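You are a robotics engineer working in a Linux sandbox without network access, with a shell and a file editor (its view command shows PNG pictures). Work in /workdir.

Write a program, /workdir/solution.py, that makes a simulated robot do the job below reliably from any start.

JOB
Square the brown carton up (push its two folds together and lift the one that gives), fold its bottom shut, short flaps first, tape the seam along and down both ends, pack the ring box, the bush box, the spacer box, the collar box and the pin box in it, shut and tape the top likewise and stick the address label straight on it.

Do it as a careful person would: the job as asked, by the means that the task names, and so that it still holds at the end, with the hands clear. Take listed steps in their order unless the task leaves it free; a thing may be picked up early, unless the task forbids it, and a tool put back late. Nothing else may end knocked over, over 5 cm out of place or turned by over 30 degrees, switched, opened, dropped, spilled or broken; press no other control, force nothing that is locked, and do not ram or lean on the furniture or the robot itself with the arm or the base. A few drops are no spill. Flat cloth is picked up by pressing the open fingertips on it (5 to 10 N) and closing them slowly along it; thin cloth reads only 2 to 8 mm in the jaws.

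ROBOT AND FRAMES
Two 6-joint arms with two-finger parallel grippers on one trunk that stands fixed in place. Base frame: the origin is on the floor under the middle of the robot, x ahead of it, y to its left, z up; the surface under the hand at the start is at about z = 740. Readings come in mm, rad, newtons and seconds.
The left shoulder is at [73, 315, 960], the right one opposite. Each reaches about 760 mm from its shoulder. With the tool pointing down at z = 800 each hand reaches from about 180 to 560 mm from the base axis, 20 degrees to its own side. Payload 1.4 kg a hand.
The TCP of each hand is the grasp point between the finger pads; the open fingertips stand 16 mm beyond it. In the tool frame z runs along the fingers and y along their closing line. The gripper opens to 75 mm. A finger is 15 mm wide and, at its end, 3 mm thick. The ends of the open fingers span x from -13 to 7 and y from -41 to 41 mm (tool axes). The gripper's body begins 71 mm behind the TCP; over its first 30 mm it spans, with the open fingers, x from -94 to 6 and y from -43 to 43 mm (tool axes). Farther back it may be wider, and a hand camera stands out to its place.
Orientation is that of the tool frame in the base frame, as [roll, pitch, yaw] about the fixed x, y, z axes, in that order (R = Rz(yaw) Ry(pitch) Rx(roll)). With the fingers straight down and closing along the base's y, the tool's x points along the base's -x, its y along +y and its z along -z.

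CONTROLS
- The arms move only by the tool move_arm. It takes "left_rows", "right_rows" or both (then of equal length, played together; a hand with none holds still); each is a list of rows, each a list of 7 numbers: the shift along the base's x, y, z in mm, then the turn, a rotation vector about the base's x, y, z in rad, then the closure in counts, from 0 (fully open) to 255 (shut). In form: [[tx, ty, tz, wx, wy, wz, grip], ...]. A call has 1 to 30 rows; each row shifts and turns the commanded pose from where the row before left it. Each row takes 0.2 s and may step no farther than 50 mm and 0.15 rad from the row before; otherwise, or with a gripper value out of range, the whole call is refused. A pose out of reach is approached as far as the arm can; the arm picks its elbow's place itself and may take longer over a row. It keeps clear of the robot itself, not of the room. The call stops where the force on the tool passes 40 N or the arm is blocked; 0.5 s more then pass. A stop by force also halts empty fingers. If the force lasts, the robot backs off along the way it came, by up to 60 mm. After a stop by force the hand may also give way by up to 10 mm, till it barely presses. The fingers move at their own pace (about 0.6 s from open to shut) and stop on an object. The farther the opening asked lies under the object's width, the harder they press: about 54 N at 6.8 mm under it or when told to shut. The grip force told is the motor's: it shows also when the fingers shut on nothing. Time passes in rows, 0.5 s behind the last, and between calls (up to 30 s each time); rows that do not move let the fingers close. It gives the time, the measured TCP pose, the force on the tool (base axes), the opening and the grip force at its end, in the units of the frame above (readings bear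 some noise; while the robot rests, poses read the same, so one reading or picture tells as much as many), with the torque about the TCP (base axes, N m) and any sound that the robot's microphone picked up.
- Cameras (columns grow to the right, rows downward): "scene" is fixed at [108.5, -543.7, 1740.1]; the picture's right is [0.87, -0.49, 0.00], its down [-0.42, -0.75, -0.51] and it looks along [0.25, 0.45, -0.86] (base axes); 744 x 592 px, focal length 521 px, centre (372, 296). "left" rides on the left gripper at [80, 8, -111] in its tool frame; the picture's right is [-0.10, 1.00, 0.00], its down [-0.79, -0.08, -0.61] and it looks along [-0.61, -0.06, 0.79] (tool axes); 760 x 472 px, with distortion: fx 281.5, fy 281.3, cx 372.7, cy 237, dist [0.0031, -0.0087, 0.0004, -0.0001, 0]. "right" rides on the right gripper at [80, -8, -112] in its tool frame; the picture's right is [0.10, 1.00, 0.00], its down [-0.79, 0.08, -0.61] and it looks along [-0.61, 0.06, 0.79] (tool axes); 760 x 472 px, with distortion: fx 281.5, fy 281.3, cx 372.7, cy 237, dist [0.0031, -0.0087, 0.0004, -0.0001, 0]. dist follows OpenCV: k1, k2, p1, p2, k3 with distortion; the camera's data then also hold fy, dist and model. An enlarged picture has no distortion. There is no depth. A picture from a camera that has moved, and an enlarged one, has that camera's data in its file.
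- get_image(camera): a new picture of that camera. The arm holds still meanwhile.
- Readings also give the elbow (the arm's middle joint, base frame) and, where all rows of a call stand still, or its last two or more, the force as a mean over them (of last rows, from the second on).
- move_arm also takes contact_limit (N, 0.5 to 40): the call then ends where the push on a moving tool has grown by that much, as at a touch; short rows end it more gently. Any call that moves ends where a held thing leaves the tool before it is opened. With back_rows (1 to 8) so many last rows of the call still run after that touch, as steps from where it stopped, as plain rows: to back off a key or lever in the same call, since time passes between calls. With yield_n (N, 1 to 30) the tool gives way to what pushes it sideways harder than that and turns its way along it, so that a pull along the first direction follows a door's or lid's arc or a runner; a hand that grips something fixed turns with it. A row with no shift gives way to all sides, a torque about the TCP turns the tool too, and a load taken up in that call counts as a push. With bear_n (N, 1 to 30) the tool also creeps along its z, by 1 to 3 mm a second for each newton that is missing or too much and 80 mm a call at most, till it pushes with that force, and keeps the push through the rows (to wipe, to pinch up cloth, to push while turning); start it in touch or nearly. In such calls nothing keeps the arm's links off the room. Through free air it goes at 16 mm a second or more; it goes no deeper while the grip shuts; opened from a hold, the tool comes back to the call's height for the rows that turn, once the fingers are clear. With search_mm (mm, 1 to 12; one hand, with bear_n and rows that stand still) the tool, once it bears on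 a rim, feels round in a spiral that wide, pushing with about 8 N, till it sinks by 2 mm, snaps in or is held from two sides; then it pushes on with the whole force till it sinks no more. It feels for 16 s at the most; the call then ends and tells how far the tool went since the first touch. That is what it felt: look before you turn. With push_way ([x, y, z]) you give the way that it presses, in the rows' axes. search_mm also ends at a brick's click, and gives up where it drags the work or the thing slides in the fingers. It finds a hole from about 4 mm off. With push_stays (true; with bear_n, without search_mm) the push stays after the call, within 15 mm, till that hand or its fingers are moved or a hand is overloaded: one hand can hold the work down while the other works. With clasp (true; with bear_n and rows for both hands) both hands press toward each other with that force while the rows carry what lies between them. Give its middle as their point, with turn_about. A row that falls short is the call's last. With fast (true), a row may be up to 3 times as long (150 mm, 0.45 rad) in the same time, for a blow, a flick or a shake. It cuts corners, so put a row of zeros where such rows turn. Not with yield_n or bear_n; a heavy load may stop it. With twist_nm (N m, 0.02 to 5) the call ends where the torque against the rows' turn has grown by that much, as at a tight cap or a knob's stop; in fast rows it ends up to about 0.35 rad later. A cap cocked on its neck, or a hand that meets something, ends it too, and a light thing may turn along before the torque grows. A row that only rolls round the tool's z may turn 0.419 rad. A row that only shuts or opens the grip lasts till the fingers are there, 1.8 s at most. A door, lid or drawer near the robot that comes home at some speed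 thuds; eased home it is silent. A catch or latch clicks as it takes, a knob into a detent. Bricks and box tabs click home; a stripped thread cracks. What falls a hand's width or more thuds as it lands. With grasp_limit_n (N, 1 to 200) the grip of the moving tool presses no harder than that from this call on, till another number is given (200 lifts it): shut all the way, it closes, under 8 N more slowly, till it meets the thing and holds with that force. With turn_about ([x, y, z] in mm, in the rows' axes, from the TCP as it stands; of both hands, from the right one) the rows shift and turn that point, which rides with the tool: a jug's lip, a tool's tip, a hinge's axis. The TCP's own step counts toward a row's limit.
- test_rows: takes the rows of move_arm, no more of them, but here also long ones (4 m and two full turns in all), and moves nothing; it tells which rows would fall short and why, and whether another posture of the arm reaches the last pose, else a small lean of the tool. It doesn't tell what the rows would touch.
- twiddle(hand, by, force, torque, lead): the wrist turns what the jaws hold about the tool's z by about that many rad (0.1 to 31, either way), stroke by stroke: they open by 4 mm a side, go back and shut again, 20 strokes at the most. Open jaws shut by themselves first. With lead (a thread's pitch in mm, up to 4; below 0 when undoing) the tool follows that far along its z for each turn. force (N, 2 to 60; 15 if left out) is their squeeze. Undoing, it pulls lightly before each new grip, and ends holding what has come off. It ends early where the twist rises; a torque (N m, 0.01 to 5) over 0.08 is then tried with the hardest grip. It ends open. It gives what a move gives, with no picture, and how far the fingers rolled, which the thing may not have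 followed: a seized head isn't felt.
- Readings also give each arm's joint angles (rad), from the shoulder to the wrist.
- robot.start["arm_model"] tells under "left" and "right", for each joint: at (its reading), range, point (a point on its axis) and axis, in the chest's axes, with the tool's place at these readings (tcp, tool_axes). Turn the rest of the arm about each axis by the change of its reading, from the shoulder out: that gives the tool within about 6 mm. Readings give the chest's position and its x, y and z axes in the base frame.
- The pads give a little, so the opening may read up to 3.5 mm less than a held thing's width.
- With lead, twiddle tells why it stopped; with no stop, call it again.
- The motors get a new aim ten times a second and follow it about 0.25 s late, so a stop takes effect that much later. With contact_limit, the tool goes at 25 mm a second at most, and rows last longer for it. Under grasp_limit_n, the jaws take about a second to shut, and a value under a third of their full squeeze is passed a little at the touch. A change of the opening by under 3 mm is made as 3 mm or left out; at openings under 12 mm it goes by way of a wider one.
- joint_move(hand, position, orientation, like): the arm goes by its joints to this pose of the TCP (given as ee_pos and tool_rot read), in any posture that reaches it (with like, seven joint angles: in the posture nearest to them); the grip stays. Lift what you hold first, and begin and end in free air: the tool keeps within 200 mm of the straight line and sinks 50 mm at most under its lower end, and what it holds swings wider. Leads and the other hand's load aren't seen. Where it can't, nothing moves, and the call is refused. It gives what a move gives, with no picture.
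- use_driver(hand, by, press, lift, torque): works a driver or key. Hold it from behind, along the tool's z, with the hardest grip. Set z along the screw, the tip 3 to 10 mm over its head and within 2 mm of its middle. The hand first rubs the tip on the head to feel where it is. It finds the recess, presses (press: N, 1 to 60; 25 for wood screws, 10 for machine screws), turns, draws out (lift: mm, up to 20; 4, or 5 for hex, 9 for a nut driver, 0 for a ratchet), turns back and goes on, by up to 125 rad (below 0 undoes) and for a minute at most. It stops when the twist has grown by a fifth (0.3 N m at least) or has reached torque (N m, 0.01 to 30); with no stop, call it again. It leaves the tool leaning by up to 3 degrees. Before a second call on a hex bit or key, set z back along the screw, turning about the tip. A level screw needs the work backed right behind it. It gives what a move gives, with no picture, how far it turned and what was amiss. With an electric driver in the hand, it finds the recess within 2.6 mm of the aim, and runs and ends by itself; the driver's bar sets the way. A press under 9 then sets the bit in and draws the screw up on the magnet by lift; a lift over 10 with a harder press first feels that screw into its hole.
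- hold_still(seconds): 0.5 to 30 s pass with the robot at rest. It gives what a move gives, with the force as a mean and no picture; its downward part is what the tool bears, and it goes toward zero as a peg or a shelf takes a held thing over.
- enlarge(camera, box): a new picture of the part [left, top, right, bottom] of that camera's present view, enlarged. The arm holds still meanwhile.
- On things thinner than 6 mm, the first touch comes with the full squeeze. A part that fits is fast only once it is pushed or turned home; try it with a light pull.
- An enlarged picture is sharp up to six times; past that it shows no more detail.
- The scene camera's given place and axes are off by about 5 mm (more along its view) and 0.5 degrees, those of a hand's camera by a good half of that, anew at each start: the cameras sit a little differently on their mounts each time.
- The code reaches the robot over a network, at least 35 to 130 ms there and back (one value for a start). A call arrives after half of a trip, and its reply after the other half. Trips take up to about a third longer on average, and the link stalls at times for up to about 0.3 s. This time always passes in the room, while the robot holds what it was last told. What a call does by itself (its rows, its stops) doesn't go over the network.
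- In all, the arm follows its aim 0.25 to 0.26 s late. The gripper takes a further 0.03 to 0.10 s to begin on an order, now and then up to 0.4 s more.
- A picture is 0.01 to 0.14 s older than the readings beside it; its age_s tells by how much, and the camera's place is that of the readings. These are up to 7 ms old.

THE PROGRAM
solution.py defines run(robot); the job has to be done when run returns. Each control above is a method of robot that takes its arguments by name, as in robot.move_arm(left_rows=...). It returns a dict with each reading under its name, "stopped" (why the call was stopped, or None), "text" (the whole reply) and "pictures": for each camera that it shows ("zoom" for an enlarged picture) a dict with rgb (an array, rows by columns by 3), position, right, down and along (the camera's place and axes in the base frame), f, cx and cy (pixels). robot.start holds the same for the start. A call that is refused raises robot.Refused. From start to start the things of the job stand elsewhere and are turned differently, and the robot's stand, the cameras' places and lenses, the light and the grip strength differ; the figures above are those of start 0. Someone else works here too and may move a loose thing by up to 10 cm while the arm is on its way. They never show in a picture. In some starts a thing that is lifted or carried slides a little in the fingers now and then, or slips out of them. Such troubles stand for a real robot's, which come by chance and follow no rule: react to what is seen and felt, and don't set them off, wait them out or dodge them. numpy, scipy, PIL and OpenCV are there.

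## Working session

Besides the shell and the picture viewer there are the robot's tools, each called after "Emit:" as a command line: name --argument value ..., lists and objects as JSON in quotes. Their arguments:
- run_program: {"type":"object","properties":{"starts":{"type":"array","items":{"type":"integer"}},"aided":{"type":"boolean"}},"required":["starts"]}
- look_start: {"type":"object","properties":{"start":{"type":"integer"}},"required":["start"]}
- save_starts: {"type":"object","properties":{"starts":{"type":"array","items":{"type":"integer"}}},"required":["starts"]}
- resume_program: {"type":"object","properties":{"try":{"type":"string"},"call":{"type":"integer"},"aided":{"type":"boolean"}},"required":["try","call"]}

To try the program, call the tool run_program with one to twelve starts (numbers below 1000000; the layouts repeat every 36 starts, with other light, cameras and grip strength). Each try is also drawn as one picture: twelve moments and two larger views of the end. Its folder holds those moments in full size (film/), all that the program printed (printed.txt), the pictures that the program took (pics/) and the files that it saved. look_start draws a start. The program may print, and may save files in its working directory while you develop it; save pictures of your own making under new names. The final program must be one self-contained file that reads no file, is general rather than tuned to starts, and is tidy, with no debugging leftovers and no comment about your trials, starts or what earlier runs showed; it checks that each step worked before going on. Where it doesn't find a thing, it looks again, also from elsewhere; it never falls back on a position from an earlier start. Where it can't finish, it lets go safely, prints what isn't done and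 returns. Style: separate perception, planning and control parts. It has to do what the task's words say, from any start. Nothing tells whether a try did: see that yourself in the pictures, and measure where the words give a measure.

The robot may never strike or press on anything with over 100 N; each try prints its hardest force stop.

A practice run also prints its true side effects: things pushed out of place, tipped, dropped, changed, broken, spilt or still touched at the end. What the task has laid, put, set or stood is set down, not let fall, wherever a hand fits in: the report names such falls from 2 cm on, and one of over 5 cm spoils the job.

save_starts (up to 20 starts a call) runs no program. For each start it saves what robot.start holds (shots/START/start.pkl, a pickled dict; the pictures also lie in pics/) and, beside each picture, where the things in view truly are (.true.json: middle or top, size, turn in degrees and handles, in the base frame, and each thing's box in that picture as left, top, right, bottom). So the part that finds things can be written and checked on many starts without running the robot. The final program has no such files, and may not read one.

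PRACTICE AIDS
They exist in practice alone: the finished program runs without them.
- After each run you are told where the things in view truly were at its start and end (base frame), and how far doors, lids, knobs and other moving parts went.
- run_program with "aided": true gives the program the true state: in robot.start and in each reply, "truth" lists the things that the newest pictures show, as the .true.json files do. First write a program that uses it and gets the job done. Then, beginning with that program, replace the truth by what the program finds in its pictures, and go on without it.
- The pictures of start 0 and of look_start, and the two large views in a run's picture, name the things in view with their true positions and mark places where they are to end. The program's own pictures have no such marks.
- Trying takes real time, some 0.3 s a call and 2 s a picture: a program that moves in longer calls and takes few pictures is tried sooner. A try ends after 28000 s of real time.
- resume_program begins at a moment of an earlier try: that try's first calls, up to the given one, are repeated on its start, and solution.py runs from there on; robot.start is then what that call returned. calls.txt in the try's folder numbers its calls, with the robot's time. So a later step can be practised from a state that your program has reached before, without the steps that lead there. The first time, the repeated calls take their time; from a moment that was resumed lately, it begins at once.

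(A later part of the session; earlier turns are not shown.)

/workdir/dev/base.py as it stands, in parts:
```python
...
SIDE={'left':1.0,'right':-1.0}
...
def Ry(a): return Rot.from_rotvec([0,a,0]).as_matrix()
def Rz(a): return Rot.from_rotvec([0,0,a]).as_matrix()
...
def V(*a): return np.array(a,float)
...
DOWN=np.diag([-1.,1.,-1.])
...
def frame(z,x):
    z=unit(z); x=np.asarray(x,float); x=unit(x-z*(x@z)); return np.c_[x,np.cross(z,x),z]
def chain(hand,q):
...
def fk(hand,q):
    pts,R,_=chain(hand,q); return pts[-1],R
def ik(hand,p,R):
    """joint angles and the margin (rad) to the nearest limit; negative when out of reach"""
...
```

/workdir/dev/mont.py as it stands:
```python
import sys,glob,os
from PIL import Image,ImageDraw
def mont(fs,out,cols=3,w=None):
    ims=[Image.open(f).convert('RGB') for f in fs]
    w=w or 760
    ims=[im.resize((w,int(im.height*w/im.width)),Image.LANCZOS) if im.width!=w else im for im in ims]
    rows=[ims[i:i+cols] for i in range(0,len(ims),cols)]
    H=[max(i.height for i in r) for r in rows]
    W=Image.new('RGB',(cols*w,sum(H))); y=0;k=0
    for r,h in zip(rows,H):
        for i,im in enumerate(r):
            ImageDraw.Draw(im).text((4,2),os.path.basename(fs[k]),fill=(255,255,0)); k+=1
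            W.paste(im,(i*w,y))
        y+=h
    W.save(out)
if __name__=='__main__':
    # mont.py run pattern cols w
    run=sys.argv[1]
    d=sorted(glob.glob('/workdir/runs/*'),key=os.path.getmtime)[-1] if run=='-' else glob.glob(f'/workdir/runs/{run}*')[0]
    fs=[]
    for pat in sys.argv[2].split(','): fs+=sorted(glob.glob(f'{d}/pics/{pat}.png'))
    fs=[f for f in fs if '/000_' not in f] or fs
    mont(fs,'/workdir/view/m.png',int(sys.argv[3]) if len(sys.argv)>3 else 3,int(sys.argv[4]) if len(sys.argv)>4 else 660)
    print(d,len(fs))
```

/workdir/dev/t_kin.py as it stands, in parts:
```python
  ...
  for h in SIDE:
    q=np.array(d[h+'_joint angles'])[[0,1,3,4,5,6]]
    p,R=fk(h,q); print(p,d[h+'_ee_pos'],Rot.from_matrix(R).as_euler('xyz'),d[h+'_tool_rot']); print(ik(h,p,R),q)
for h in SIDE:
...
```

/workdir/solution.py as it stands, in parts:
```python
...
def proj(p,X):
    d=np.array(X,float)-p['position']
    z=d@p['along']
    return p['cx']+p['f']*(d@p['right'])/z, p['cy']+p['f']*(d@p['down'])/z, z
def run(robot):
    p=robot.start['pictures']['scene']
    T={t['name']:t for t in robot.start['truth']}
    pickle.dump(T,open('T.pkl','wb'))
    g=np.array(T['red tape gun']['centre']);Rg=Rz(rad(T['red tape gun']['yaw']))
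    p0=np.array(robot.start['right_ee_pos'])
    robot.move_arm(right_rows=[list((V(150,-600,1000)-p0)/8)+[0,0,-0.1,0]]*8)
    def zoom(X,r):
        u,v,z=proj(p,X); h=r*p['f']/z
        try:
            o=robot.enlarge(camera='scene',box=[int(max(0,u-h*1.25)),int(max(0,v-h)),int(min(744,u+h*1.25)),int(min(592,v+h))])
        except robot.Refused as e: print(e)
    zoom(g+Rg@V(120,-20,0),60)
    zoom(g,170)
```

View /workdir/view/m.png

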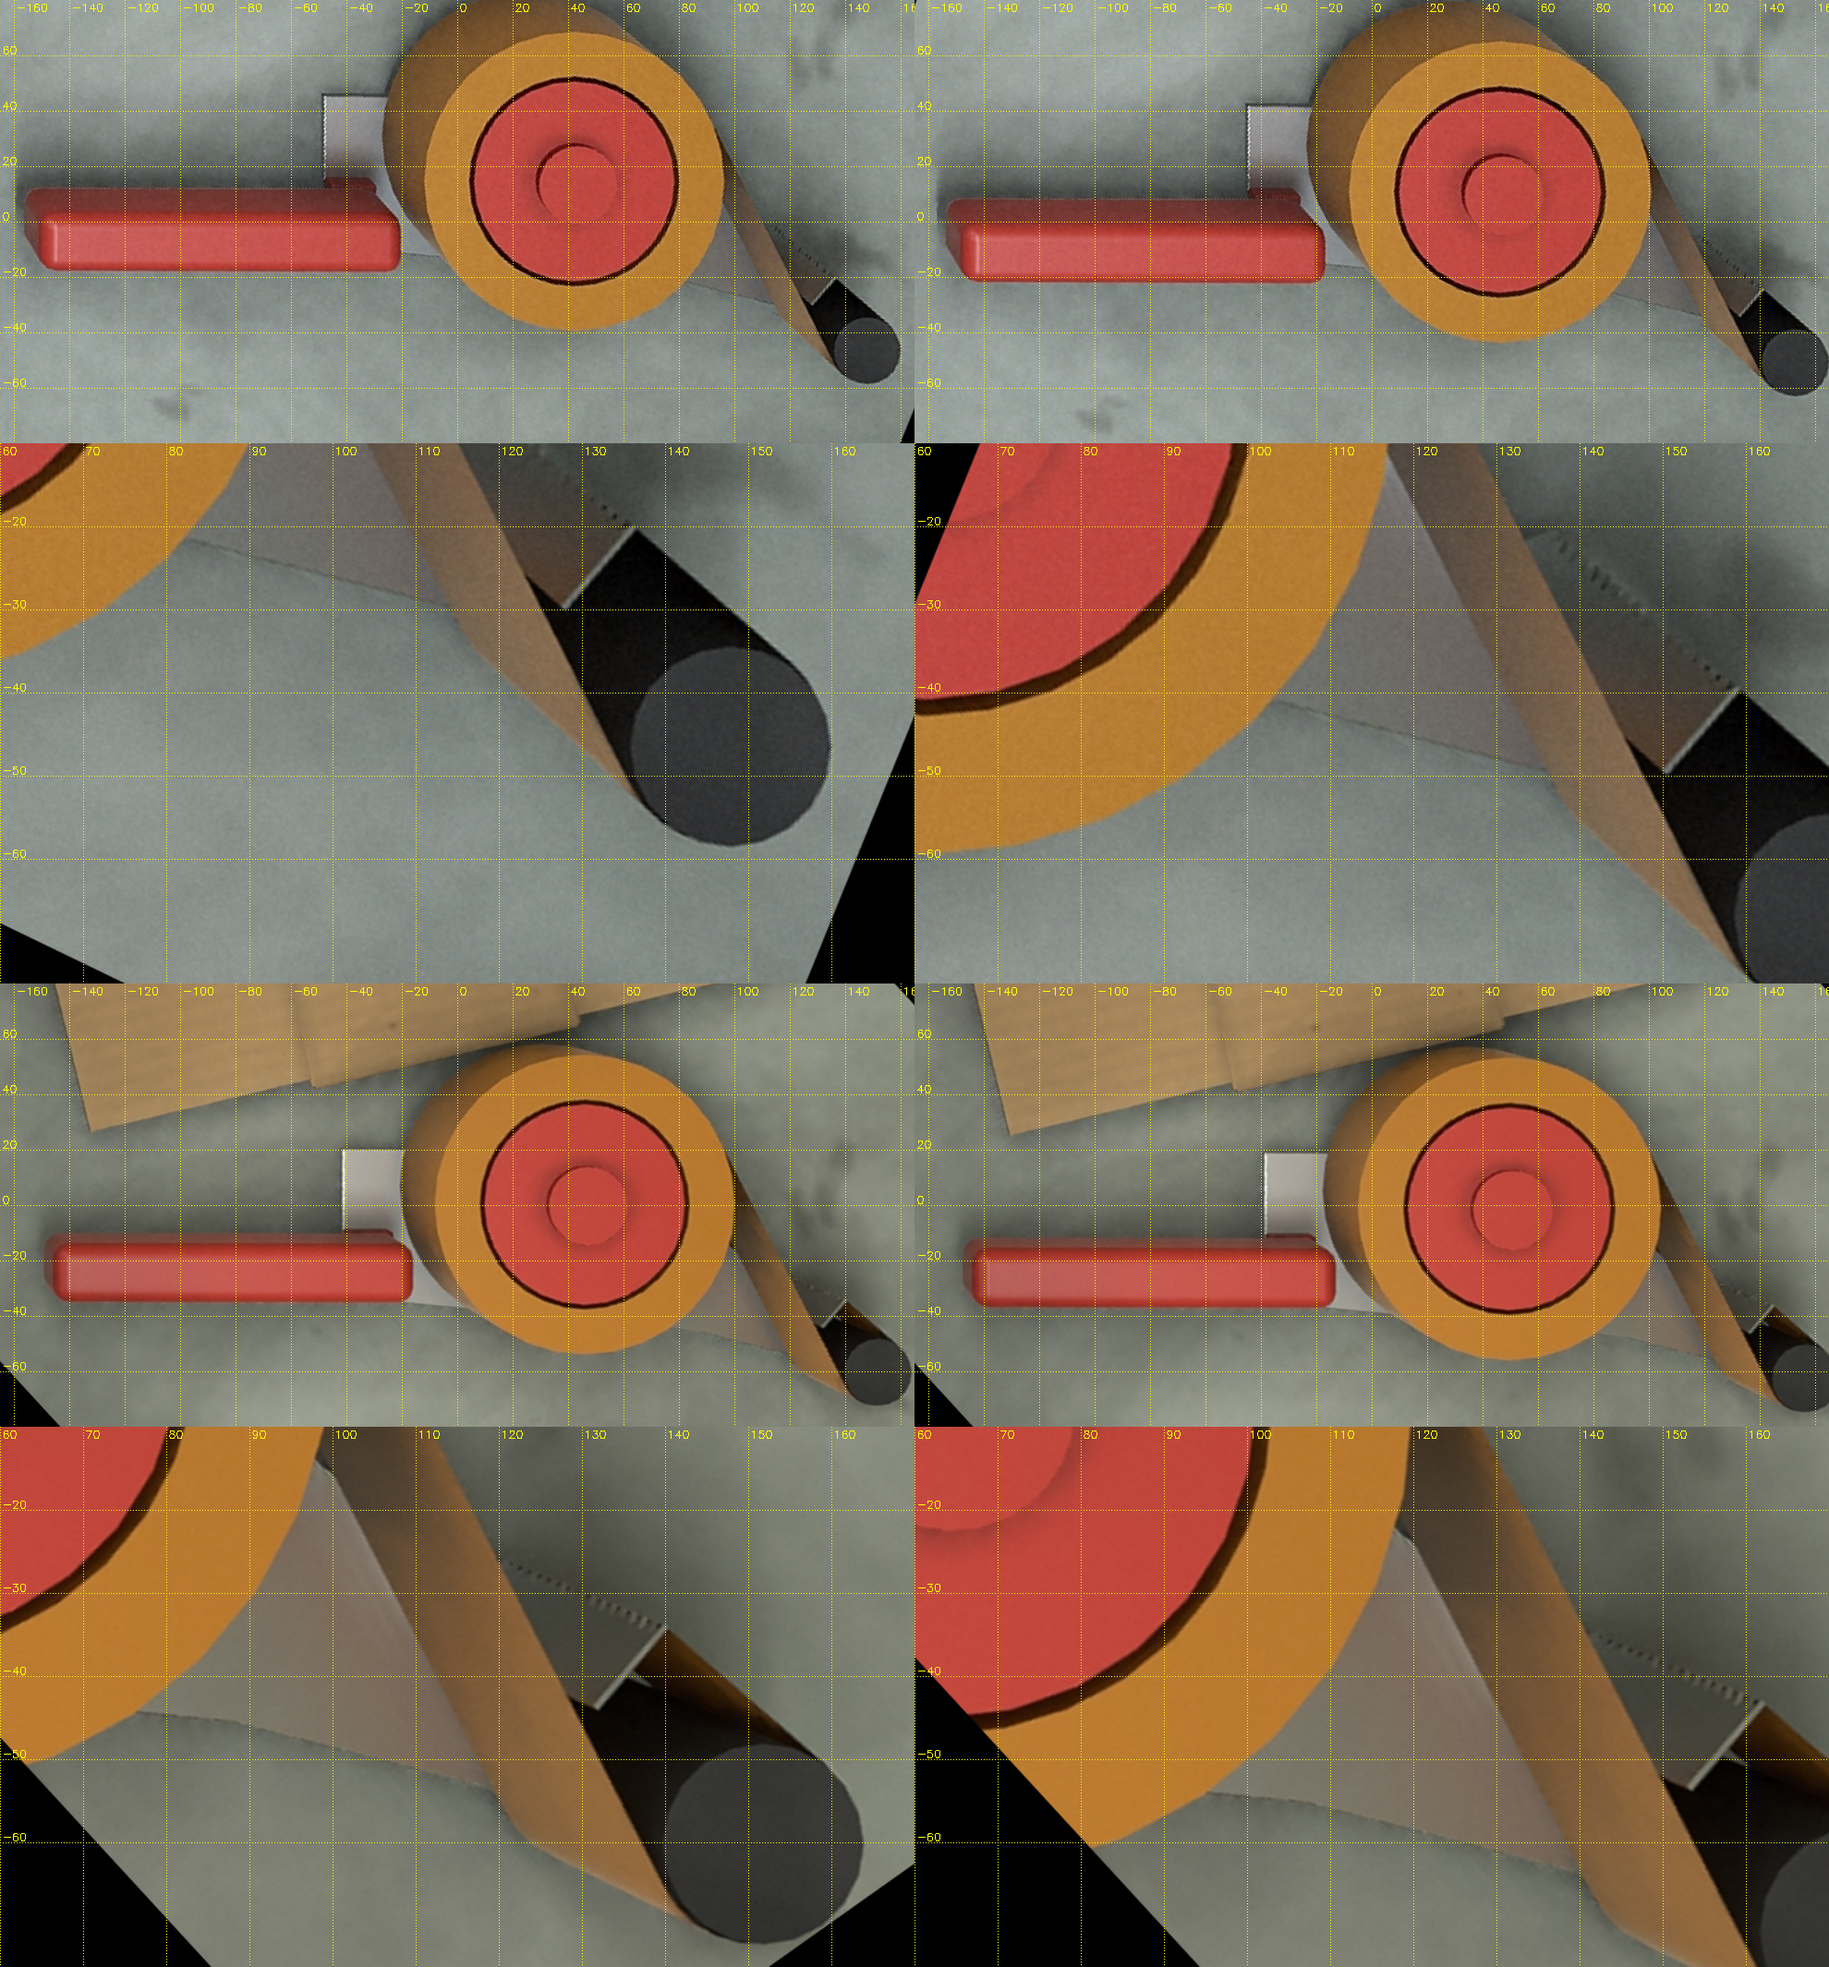

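```bash
cd /workdir; cat >> dev/base.py <<'E'
def rv(R): return Rot.from_matrix(R).as_rotvec()
def rm(w): return Rot.from_rotvec(w).as_matrix()
class Rig:
    def __init__(s,robot):
        s.robot=robot; s.r=robot.start; s.log=[]; s.n=0
        s.cmd={h:s.read(h) for h in SIDE}; s.grip={h:0 for h in SIDE}
        s.T={}; s.note(s.r,'start')
    def note(s,r,what):
        for t in r.get('truth') or []: s.T[t['name']]=t
        s.log.append(dict(what=what,n=s.n,cmd=dict(s.cmd),r={k:v for k,v in r.items() if k!='pictures'}))
    def save(s): pickle.dump(s.log,open('log.pkl','wb'))
    def read(s,h):
        return np.array(s.r[h+'_ee_pos']),Rot.from_euler('xyz',s.r[h+'_tool_rot']).as_matrix()
    def q(s,h): return np.array(s.r[h+'_joint angles'])[[0,1,3,4,5,6]]
    def play(s,paths,grip=None,say=True,**kw):
        n=max(len(p) for p in paths.values()); s.grip.update(grip or {})
        for k in range(0,n,30):
            rows={}
            for h,path in paths.items():
                rr=[]
                for i in range(k,min(n,k+30)):
                    p,R=path[min(i,len(path)-1)][:2]; p0,R0=s.cmd[h]
                    rr.append([float(x) for x in p-p0]+[float(x) for x in rv(R@R0.T)]+[int(s.grip[h])]); s.cmd[h]=(p,R)
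                rows[h+'_rows']=rr
            s.r=s.robot.move_arm(**rows,**kw); s.n+=1; s.note(s.r,'move')
            if s.r['stopped']: break
        if say:
            for h in paths:
                p,R=s.read(h); print(s.n,'t',s.r['time_s'],h,n,'at',p,'err',p-s.cmd[h][0],np.degrees(rv(R@s.cmd[h][1].T)),'F',s.r[h+'_force'],'gap',s.r[h+'_finger_gap'],s.r['stopped'] or '',[l for l in s.r['text'].split('\n') if 'sound' in l or 'hear' in l] or '')
        if s.r['stopped']:
            for h in paths: s.cmd[h]=s.read(h)
        return s.r
    def line(s,h,p,R=None,step=40,turn=0.13,start=None):
        p0,R0=start or s.cmd[h]; R=R0 if R is None else R; p=np.array(p,float); w=rv(R@R0.T)
        n=int(max(1,np.ceil(np.linalg.norm(p-p0)/step),np.ceil(np.linalg.norm(w)/turn)))
        path=[(p0+(p-p0)*i/n,rm(w*i/n)@R0) for i in range(1,n+1)]
        m=min(ik(h,*a)[1] for a in path)
        if m<0.02: print('  !! reach',h,p,round(m,2),np.round(ik(h,p,R)[0]*57.3))
        return path
    def jline(s,h,p,R,step=45,turn=0.14):
        q0=ik(h,*s.cmd[h])[0]; q1,m=ik(h,p,R)
        if m<0.02: print('  !! reach',h,p,round(m,2),np.round(q1*57.3))
        for n in range(1,200):
            path=[s.cmd[h]]+[fk(h,q0+(q1-q0)*i/n) for i in range(1,n+1)]
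            if all(np.linalg.norm(a[0]-b[0])<step and np.linalg.norm(rv(a[1]@b[1].T))<turn for a,b in zip(path,path[1:])): return path[1:]
    def go(s,h,p,R=None,g=None,step=40,**kw):
        return s.play({h:s.line(h,p,R,step)},None if g is None else {h:g},**kw)
    def shot(s,cam):
        r=s.robot.get_image(camera=cam); s.n+=1; s.note(dict(s.r,truth=r.get('truth')),'pic '+cam); return r['pictures'][cam]
    def zoom(s,X,rr,cam='scene',p=None):
        p=p or s.robot.start['pictures']['scene'] if not hasattr(s,'scene') else p or s.scene
        d=np.array(X,float)-p['position']; z=d@p['along']; u=p['cx']+p['f']*(d@p['right'])/z; v=p['cy']+p['f']*(d@p['down'])/z; h=rr*p['f']/z
        H,W=p['rgb'].shape[:2]
        r=s.robot.enlarge(camera=cam,box=[int(max(0,u-h*W/H)),int(max(0,v-h)),int(min(W,u+h*W/H)),int(min(H,v+h))]); s.n+=1; s.note(dict(s.r,truth=r.get('truth')),'zoom '+cam)
        return r['pictures']['zoom']
    def angles(s):
        print('   ',{k.replace('brown carton ','').replace(' flap',''):t['now'] for k,t in s.T.items() if 'now' in t},s.T['brown carton']['centre'],s.T['brown carton'].get('yaw'),s.T['brown carton'].get('tilt'))
E
cat > dev/e3.py <<'E'
def run(robot):
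    g=Rig(robot); rng=np.random.default_rng(1)
    g.play({h:g.jline(h,V(270,340*SIDE[h],1000),Ry(-0.3)@DOWN) for h in SIDE})
    for k in range(14):
        tg={}
        for h,s in SIDE.items():
            while True:
                p=V(rng.uniform(250,440),s*rng.uniform(130,430),rng.uniform(900,1130))
                aim=V(rng.uniform(380,720),rng.uniform(-200,200)+(200 if s>0 else 0),rng.uniform(740,830))
                R=frame(aim-p,V(-1,0,-1))@Rz(rng.uniform(-1.3,1.3))@Ry(0.2)
                q,m=ik(h,p,R)
                pts=chain(h,q)[0]
                if m>0.12 and pts[3][2]>1000 and s*pts[3][1]>130 and s*(p+R@V(100,0,-111))[1]>90 and s*(p+R@V(-94,0,-80))[1]>90: break
            tg[h]=g.jline(h,p,R)
        g.play(tg); g.shot('left'); g.shot('right')
        if k%5==0: g.shot('scene')
    g.save()
E
cat dev/base.py dev/e3.py > solution.py
```

```text
(no output)
```

Emit:
run_program --starts '[6,13]' --aided true

```text
start 6: the program ran to its end; ended at 39 s after 46 calls; force stops 0; side effects: none; picture: runs/006_start6/film.png
truly, at the start (base frame, mm): brown carton middle [502.0, 14.0, 742.0], turned -88.0 degrees; ring box middle [533.0, 234.0, 760.0], turned -174.0 degrees; brown carton inside top [457.0, 13.0, 828.0], turned -88.0 degrees; bush box middle [364.0, 417.0, 757.0], turned -82.0 degrees; spacer box middle [357.0, 302.0, 755.0], turned 174.0 degrees; collar box middle [513.0, 358.0, 756.0], turned 44.0 degrees; pin box middle [321.0, -524.0, 754.0], turned 103.0 degrees; address label middle [632.0, 310.0, 815.0], turned -103.0 degrees; red tape gun middle [484.0, -373.0, 769.0], turned -3.0 degrees; brown carton right bottom flap middle [417.0, -193.0, 745.0], turned to -0.0 degrees (shut 90.0, open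 0.0); brown carton back bottom flap middle [412.0, -158.0, 752.0], turned to 0.0 degrees (shut 90.0, open 0.0); delivery note pad middle [530.0, 470.0, 746.0], turned -93.0 degrees; twine spool middle [610.0, -570.0, 785.0], turned -90.0 degrees; brown carton back wall middle [506.0, -156.0, 752.0], turned to 178.0 degrees (shut 90.0, open 0.0); brown carton right top flap middle [597.0, -188.0, 745.0], turned to -0.0 degrees (shut 90.0, open 0.0)
truly, at the end (base frame, mm): brown carton middle [502.0, 14.0, 742.0], turned -88.0 degrees; ring box middle [533.0, 234.0, 760.0], turned -174.0 degrees; brown carton inside top [457.0, 13.0, 828.0], turned -88.0 degrees; bush box middle [364.0, 417.0, 757.0], turned -82.0 degrees; spacer box middle [357.0, 302.0, 755.0], turned 174.0 degrees; collar box middle [513.0, 358.0, 756.0], turned 44.0 degrees; pin box middle [318.0, -531.0, 754.0], turned 97.0 degrees; address label middle [632.0, 310.0, 815.0], turned -103.0 degrees; brown carton right bottom flap middle [417.0, -193.0, 745.0], turned to -0.0 degrees (shut 90.0, open 0.0); brown carton back bottom flap middle [412.0, -158.0, 752.0], turned to 0.0 degrees (shut 90.0, open 0.0); red tape gun middle [484.0, -373.0, 769.0], turned -3.0 degrees; brown carton back wall middle [506.0, -156.0, 752.0], turned to 178.0 degrees (shut 90.0, open 0.0); brown carton front bottom flap middle [408.0, 12.0, 742.0], turned to 0.0 degrees (shut 90.0, open 0.0); brown carton left bottom flap middle [411.0, 47.0, 749.0], turned to 0.0 degrees (shut 90.0, open 0.0); brown carton back top flap middle [600.0, -153.0, 752.0], turned to 0.0 degrees (shut 90.0, open 0.0); brown carton left wall middle [501.0, 49.0, 749.0], turned to 2.0 degrees (shut 90.0, open 0.0)
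truly, parts that move: brown carton right bottom flap turns from 90 (shut) to 0 (open) degrees: -0 at the start, -0 to -0 on the way, -0 at the end; brown carton back bottom flap turns from 90 (shut) to 0 (open) degrees: 0 at the start, 0 to 0 on the way, 0 at the end; brown carton back wall turns from 90 (shut) to 0 (open) degrees: 178 at the start, 178 to 178 on the way, 178 at the end; brown carton right top flap turns from 90 (shut) to 0 (open) degrees: -0 at the start, -0 to -0 on the way, -0 at the end; brown carton left bottom flap turns from 90 (shut) to 0 (open) degrees: 0 at the start, 0 to 0 on the way, 0 at the end; brown carton front bottom flap turns from 90 (shut) to 0 (open) degrees: 0 at the start, 0 to 0 on the way, 0 at the end; brown carton back top flap turns from 90 (shut) to 0 (open) degrees: 0 at the start, 0 to 0 on the way, 0 at the end; brown carton left wall turns from 90 (shut) to 0 (open) degrees: 2 at the start, 2 to 2 on the way, 2 at the end
.6 0.9 1.5] [-0.5  0.3 -0.4] F [3.3, 1.2, 4.4] gap 75.0  
12 t 14.8 right 13 at [ 314.3 -292.1  946.6] err [-0.6  1.   1.5] [ 1.3  0.8 -0. ] F [1.8, -2.5, 4.0] gap 75.0  
15 t 19.1 left 18 at [ 334.9  306.1 1090.3] err [-1.7  0.1 -2.8] [ 1.  -0.  -0.3] F [-4.1, -3.4, -5.1] gap 75.0  
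15 t 19.1 right 18 at [ 268.8 -192.1  956.7] err [-2.  -1.1 -8.6] [-2.5 -1.3  1.1] F [-2.5, 4.4, -5.1] gap 75.0  
18 t 21.3 left 14 at [ 391.9  365.5 1072.1] err [-5.3 -1.8 -2.5] [-0.9  0.4  0.6] F [-6.5, -0.5, -6.0] gap 75.0  
18 t 21.3 right 14 at [ 253.2 -217.6  945.1] err [-11.4  58.9  -3.9] [ 25.2  42.2 -47.6] F [-1.5, 6.6, -2.4] gap 75.0  
22 t 22.3 left 8 at [ 401.6  357.5 1048.7] err [  5.5  69.8 114.4] [-19.7  33.5  40.5] F [6.9, 1.1, 3.9] gap 75.0  
22 t 22.3 right 8 at [ 253.5 -218.6  945.3] err [-20.1 131.5   2.1] [ 23.3  35.8 -29.4] F [1.2, 5.2, -1.8] gap 75.0  
25 t 23.4 left 13 at [ 443.9  366.9 1094.9] err [ 8.7 49.3 35.4] [-5.2  9.2 66.7] F [-6.0, -0.3, -5.2] gap 75.0  
25 t 23.4 right 13 at [ 252.9 -199.   933. ] err [-92.8 -64.  -80.5] [40.3 33.9 -5.7] F [-3.2, 0.9, -3.6] gap 75.0  
28 t 26.6 left 15 at [291.1 449.9 936.2] err [ 1.3 48.4 32.3] [-28.9  -8.2  58.7] F [4.3, -0.1, 3.0] gap 75.0  
28 t 26.6 right 15 at [ 219.8 -315.5  832.9] err [-100.9  -42.4  -96.5] [ 8.1 43.6 14.4] F [-1.7, 5.7, 6.3] gap 75.0  
31 t 28.7 left 12 at [ 292.7  398.6 1038.5] err [ 7.2 66.2  7.3] [-4.8  4.4 56.9] F [-5.6, -0.5, -4.3] gap 75.0  
31 t 28.7 right 12 at [ 184.8 -346.   852.7] err [ -92.6   -0.8 -110.9] [ 13.7  64.6 -39.2] F [2.2, -3.5, 0.3] gap 75.0  
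34 t 31.0 left 8 at [ 352.8  324.4 1119.5] err [ 0.8 59.1 -0.7] [-20.9 -12.7  54.9] F [0.0, 1.7, -2.3] gap 75.0  
34 t 31.0 right 8 at [ 234.2 -342.6  822.8] err [ -97.4   -7.  -113.2] [ 22.   61.8 -35.3] F [-4.7, 1.6, 1.7] gap 75.0  
38 t 34.2 left 15 at [421.3 311.8 951.7] err [ 5.2 56.2 32.8] [-21.8  28.7  22.9] F [1.1, -0.5, 3.4] gap 75.0  
38 t 34.2 right 15 at [ 243.9 -190.8  910.9] err [ -94.6  -33.2 -134.4] [ 62.4  12.4 -11.5] F [2.5, -5.2, 0.9] gap 75.0  
41 t 36.9 left 10 at [ 362.9  352.4 1036.4] err [ 8.3 55.2 21.6] [-0.3 20.7 40.2] F [-1.1, 0.2, -4.6] gap 75.0  
41 t 36.9 right 10 at [ 320.9 -176.5  853.8] err [ -88.2  -29.7 -134.9] [ 14.6  60.4 -19.6] F [-4.9, 0.7, 2.1] gap 75.0  
44 t 39.2 left 8 at [ 271.2  263.  1060.1] err [ 6.  51.5 27.5] [-15.4  -3.9  40.7] F [1.0, -0.7, 3.6] gap 75.0  
44 t 39.2 right 8 at [ 214.8 -303.9  872.1] err [ -81.5  -25.7 -148. ] [36.1 46.9  4. ] F [0.2, 0.8, 2.2] gap 75.0

start 13: the program ran to its end; ended at 41 s after 46 calls; force stops 0; side effects: none; picture: runs/006_start13/film.png
truly, at the start (base frame, mm): brown carton middle [375.0, 135.0, 742.0], turned -90.0 degrees; ring box middle [392.0, 317.0, 760.0], turned 78.0 degrees; brown carton inside top [330.0, 135.0, 828.0], turned -90.0 degrees; bush box middle [224.0, 469.0, 757.0], turned -28.0 degrees; spacer box middle [563.0, 213.0, 755.0], turned -28.0 degrees; collar box middle [413.0, 473.0, 756.0], turned -84.0 degrees; pin box middle [344.0, -390.0, 754.0], turned 96.0 degrees; address label middle [525.0, 380.0, 815.0], turned -90.0 degrees; brown carton back bottom flap middle [281.0, -35.0, 752.0], turned to 0.0 degrees (shut 90.0, open 0.0); brown carton back wall middle [375.0, -35.0, 752.0], turned to 178.0 degrees (shut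 90.0, open 0.0); brown carton front bottom flap middle [281.0, 135.0, 742.0], turned to 0.0 degrees (shut 90.0, open 0.0); brown carton left bottom flap middle [285.0, 170.0, 749.0], turned to 0.0 degrees (shut 90.0, open 0.0); brown carton back top flap middle [469.0, -35.0, 752.0], turned to 0.0 degrees (shut 90.0, open 0.0); brown carton left wall middle [375.0, 170.0, 749.0], turned to 2.0 degrees (shut 90.0, open 0.0); brown carton front top flap middle [469.0, 135.0, 742.0], turned to 0.0 degrees (shut 90.0, open 0.0); brown carton left top flap middle [465.0, 170.0, 749.0], turned to 0.0 degrees (shut 90.0, open 0.0)
truly, at the end (base frame, mm): ring box middle [392.0, 317.0, 760.0], turned 78.0 degrees; brown carton inside top [330.0, 135.0, 828.0], turned -90.0 degrees; bush box middle [224.0, 469.0, 757.0], turned -28.0 degrees; spacer box middle [563.0, 213.0, 755.0], turned -28.0 degrees; collar box middle [413.0, 473.0, 756.0], turned -84.0 degrees; pin box middle [344.0, -390.0, 754.0], turned 96.0 degrees; address label middle [525.0, 380.0, 815.0], turned -90.0 degrees; red tape gun middle [399.0, -273.0, 769.0], turned 5.0 degrees; brown carton right bottom flap middle [285.0, -70.0, 745.0], turned to -0.0 degrees (shut 90.0, open 0.0); brown carton back bottom flap middle [281.0, -35.0, 752.0], turned to 0.0 degrees (shut 90.0, open 0.0); brown carton right wall middle [375.0, -70.0, 745.0], turned to 2.0 degrees (shut 90.0, open 0.0); brown carton left bottom flap middle [285.0, 170.0, 749.0], turned to 0.0 degrees (shut 90.0, open 0.0); brown carton back wall middle [375.0, -35.0, 752.0], turned to 178.0 degrees (shut 90.0, open 0.0); brown carton left wall middle [375.0, 170.0, 749.0], turned to 2.0 degrees (shut 90.0, open 0.0); brown carton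 front bottom flap middle [281.0, 135.0, 742.0], turned to 0.0 degrees (shut 90.0, open 0.0); twine spool middle [510.0, -470.0, 785.0], turned -90.0 degrees
truly, parts that move: brown carton back bottom flap turns from 90 (shut) to 0 (open) degrees: 0 at the start, 0 to 0 on the way, 0 at the end; brown carton back wall turns from 90 (shut) to 0 (open) degrees: 178 at the start, 178 to 178 on the way, 178 at the end; brown carton front bottom flap turns from 90 (shut) to 0 (open) degrees: 0 at the start, 0 to 0 on the way, 0 at the end; brown carton left bottom flap turns from 90 (shut) to 0 (open) degrees: 0 at the start, 0 to 0 on the way, 0 at the end; brown carton back top flap turns from 90 (shut) to 0 (open) degrees: 0 at the start, 0 to 0 on the way, 0 at the end; brown carton left wall turns from 90 (shut) to 0 (open) degrees: 2 at the start, 2 to 2 on the way, 2 at the end; brown carton front top flap turns from 90 (shut) to 0 (open) degrees: 0 at the start, 0 to 0 on the way, 0 at the end; brown carton left top flap turns from 90 (shut) to 0 (open) degrees: 0 at the start, 0 to 0 on the way, 0 at the end
.6  0.9  0.7] [-0.5  0.5 -0.4] F [2.2, 3.1, 2.6] gap 75.0  
12 t 16.0 right 13 at [ 315.4 -290.1  945.3] err [0.5 3.  0.2] [ 1.3  1.  -0.1] F [2.9, -2.1, 3.4] gap 75.0  
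15 t 20.4 left 18 at [ 334.9  306.6 1089.3] err [-1.7  0.6 -3.8] [ 0.9 -0.2 -0.5] F [-4.1, -4.4, -7.1] gap 75.0  
15 t 20.4 right 18 at [ 269.4 -192.2  957. ] err [-1.4 -1.2 -8.3] [-2.7 -1.4  1. ] F [-2.8, 2.4, -4.6] gap 75.0  
18 t 22.3 left 14 at [ 398.2  366.1 1076.5] err [ 1.  -1.2  1.9] [-0.8 -0.4  0.5] F [-7.5, -0.6, -6.9] gap 75.0  
18 t 22.3 right 14 at [ 250.5 -217.5  939.4] err [-14.1  59.   -9.6] [ 24.2  42.4 -48. ] F [-2.9, 5.7, -4.2] gap 75.0  
22 t 23.3 left 8 at [ 402.3  360.8 1049.1] err [  6.2  73.1 114.8] [-19.8  33.9  40.9] F [7.2, 2.4, 3.2] gap 75.0  
22 t 23.3 right 8 at [ 252.5 -222.1  939.9] err [-21.1 128.   -3.3] [ 23.1  36.2 -30.6] F [-1.4, 5.6, -3.2] gap 75.0  
25 t 24.5 left 13 at [ 445.9  367.1 1094.4] err [10.7 49.5 34.9] [-5.3  9.4 66.8] F [-7.6, 0.6, -5.4] gap 75.0  
25 t 24.5 right 13 at [ 254.3 -200.8  932.5] err [-91.4 -65.8 -81. ] [40.7 33.9 -6.7] F [-4.2, -0.4, -2.8] gap 75.0  
28 t 27.8 left 15 at [291.7 448.5 934.6] err [ 1.9 47.  30.7] [-29.1  -8.   58.6] F [4.7, 0.7, 1.4] gap 75.0  
28 t 27.8 right 15 at [ 217.  -318.6  832.1] err [-103.7  -45.5  -97.3] [ 9.  45.5 13. ] F [-2.1, 2.7, 3.5] gap 75.0  
31 t 30.1 left 12 at [ 283.4  393.5 1038.9] err [-2.1 61.1  7.7] [-4.7  5.7 58.4] F [-6.3, -0.6, -4.6] gap 75.0  
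31 t 30.1 right 12 at [ 182.8 -355.2  853.3] err [ -94.6  -10.  -110.3] [  9.5  58.6 -39.4] F [3.3, -3.3, 1.2] gap 75.0  
34 t 32.5 left 8 at [ 349.7  323.4 1119.1] err [-2.3 58.1 -1.1] [-21.  -13.   55.3] F [1.0, 0.6, -3.1] gap 75.0  
34 t 32.5 right 8 at [ 232.  -349.7  823.9] err [ -99.6  -14.1 -112.1] [ 17.1  56.4 -36. ] F [-4.8, 2.4, 1.4] gap 75.0  
38 t 36.0 left 15 at [419.2 313.5 942.9] err [ 3.1 57.9 24. ] [-28.8  29.   24.8] F [1.5, -0.8, 3.4] gap 75.0  
38 t 36.0 right 15 at [ 242.8 -180.8  930.3] err [ -95.7  -23.2 -115. ] [ 61.8  11.  -16.4] F [0.7, -3.8, 2.8] gap 75.0  
41 t 38.7 left 10 at [ 359.5  354.8 1033.5] err [ 4.9 57.6 18.7] [-5.6 22.9 44. ] F [-6.2, -2.8, -6.0] gap 75.0  
41 t 38.7 right 10 at [ 318.9 -168.1  871.8] err [ -90.2  -21.3 -116.9] [ 17.1  59.6 -25.1] F [-4.4, 1.3, 0.5] gap 75.0  
44 t 41.2 left 8 at [ 269.5  264.5 1054.9] err [ 4.3 53.  22.3] [-20.4  -1.3  45.4] F [2.6, -0.4, 4.4] gap 75.0  
44 t 41.2 right 8 at [ 213.6 -297.6  887.6] err [ -82.7  -19.4 -132.5] [35.9 48.3 -1.5] F [0.2, 0.4, 2.5] gap 75.0
```

```bash
cd /workdir; cat runs/006_start6/printed.txt; python3 dev/mont.py 006_start6 '*left,*right' 5 400
```

```text
1 t 1.4 left 4 at [ 265.2  345.8 1002.8] err [-4.8  5.8  2.8] [ 1.   1.2 -2. ] F [1.9, 0.6, 3.4] gap 75.0  
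1 t 1.4 right 4 at [ 269.2 -343.  1003. ] err [-0.8 -3.   3. ] [-0.6  0.7  0.3] F [1.9, -2.7, 3.6] gap 75.0  
2 t 4.2 left 11 at [343.8 415.9 933.3] err [-3.4  0.8  0.1] [-0.4  3.   1.9] F [0.2, 0.2, 3.1] gap 75.0  
2 t 4.2 right 11 at [ 307.1 -266.5  932.8] err [-0.5 -0.5  2. ] [-1.2 -0.3  0.4] F [0.2, 1.4, 2.5] gap 75.0  
6 t 7.5 left 12 at [ 306.   276.1 1119.8] err [ 2.7  0.5 -5.8] [ 0.  -0.  -1.3] F [-0.1, 0.8, -5.2] gap 75.0  
6 t 7.5 right 12 at [ 362.4 -208.5 1090.2] err [-0.3 -0.5 -3. ] [ 1.4  0.  -0.7] F [-5.0, -2.5, -6.5] gap 75.0  
9 t 11.4 left 16 at [383.8 382.  970.7] err [-3.   1.3  5.9] [0.5 1.2 2.5] F [0.0, -0.7, 3.1] gap 75.0  
9 t 11.4 right 16 at [ 284.2 -250.7  902. ] err [ 0.3 -1.8  0.7] [-1.  -0.4  0.6] F [2.2, -0.8, 2.9] gap 75.0  
12 t 14.8 left 13 at [ 322.9  348.5 1051.9] err [0.6 0.9 1.5] [-0.5  0.3 -0.4] F [3.3, 1.2, 4.4] gap 75.0  
12 t 14.8 right 13 at [ 314.3 -292.1  946.6] err [-0.6  1.   1.5] [ 1.3  0.8 -0. ] F [1.8, -2.5, 4.0] gap 75.0  
15 t 19.1 left 18 at [ 334.9  306.1 1090.3] err [-1.7  0.1 -2.8] [ 1.  -0.  -0.3] F [-4.1, -3.4, -5.1] gap 75.0  
15 t 19.1 right 18 at [ 268.8 -192.1  956.7] err [-2.  -1.1 -8.6] [-2.5 -1.3  1.1] F [-2.5, 4.4, -5.1] gap 75.0  
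18 t 21.3 left 14 at [ 391.9  365.5 1072.1] err [-5.3 -1.8 -2.5] [-0.9  0.4  0.6] F [-6.5, -0.5, -6.0] gap 75.0  
18 t 21.3 right 14 at [ 253.2 -217.6  945.1] err [-11.4  58.9  -3.9] [ 25.2  42.2 -47.6] F [-1.5, 6.6, -2.4] gap 75.0  
22 t 22.3 left 8 at [ 401.6  357.5 1048.7] err [  5.5  69.8 114.4] [-19.7  33.5  40.5] F [6.9, 1.1, 3.9] gap 75.0  
22 t 22.3 right 8 at [ 253.5 -218.6  945.3] err [-20.1 131.5   2.1] [ 23.3  35.8 -29.4] F [1.2, 5.2, -1.8] gap 75.0  
25 t 23.4 left 13 at [ 443.9  366.9 1094.9] err [ 8.7 49.3 35.4] [-5.2  9.2 66.7] F [-6.0, -0.3, -5.2] gap 75.0  
25 t 23.4 right 13 at [ 252.9 -199.   933. ] err [-92.8 -64.  -80.5] [40.3 33.9 -5.7] F [-3.2, 0.9, -3.6] gap 75.0  
28 t 26.6 left 15 at [291.1 449.9 936.2] err [ 1.3 48.4 32.3] [-28.9  -8.2  58.7] F [4.3, -0.1, 3.0] gap 75.0  
28 t 26.6 right 15 at [ 219.8 -315.5  832.9] err [-100.9  -42.4  -96.5] [ 8.1 43.6 14.4] F [-1.7, 5.7, 6.3] gap 75.0  
31 t 28.7 left 12 at [ 292.7  398.6 1038.5] err [ 7.2 66.2  7.3] [-4.8  4.4 56.9] F [-5.6, -0.5, -4.3] gap 75.0  
31 t 28.7 right 12 at [ 184.8 -346.   852.7] err [ -92.6   -0.8 -110.9] [ 13.7  64.6 -39.2] F [2.2, -3.5, 0.3] gap 75.0  
34 t 31.0 left 8 at [ 352.8  324.4 1119.5] err [ 0.8 59.1 -0.7] [-20.9 -12.7  54.9] F [0.0, 1.7, -2.3] gap 75.0  
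34 t 31.0 right 8 at [ 234.2 -342.6  822.8] err [ -97.4   -7.  -113.2] [ 22.   61.8 -35.3] F [-4.7, 1.6, 1.7] gap 75.0  
38 t 34.2 left 15 at [421.3 311.8 951.7] err [ 5.2 56.2 32.8] [-21.8  28.7  22.9] F [1.1, -0.5, 3.4] gap 75.0  
38 t 34.2 right 15 at [ 243.9 -190.8  910.9] err [ -94.6  -33.2 -134.4] [ 62.4  12.4 -11.5] F [2.5, -5.2, 0.9] gap 75.0  
41 t 36.9 left 10 at [ 362.9  352.4 1036.4] err [ 8.3 55.2 21.6] [-0.3 20.7 40.2] F [-1.1, 0.2, -4.6] gap 75.0  
41 t 36.9 right 10 at [ 320.9 -176.5  853.8] err [ -88.2  -29.7 -134.9] [ 14.6  60.4 -19.6] F [-4.9, 0.7, 2.1] gap 75.0  
44 t 39.2 left 8 at [ 271.2  263.  1060.1] err [ 6.  51.5 27.5] [-15.4  -3.9  40.7] F [1.0, -0.7, 3.6] gap 75.0  
44 t 39.2 right 8 at [ 214.8 -303.9  872.1] err [ -81.5  -25.7 -148. ] [36.1 46.9  4. ] F [0.2, 0.8, 2.2] gap 75.0  
/workdir/runs/006_start6 28
```

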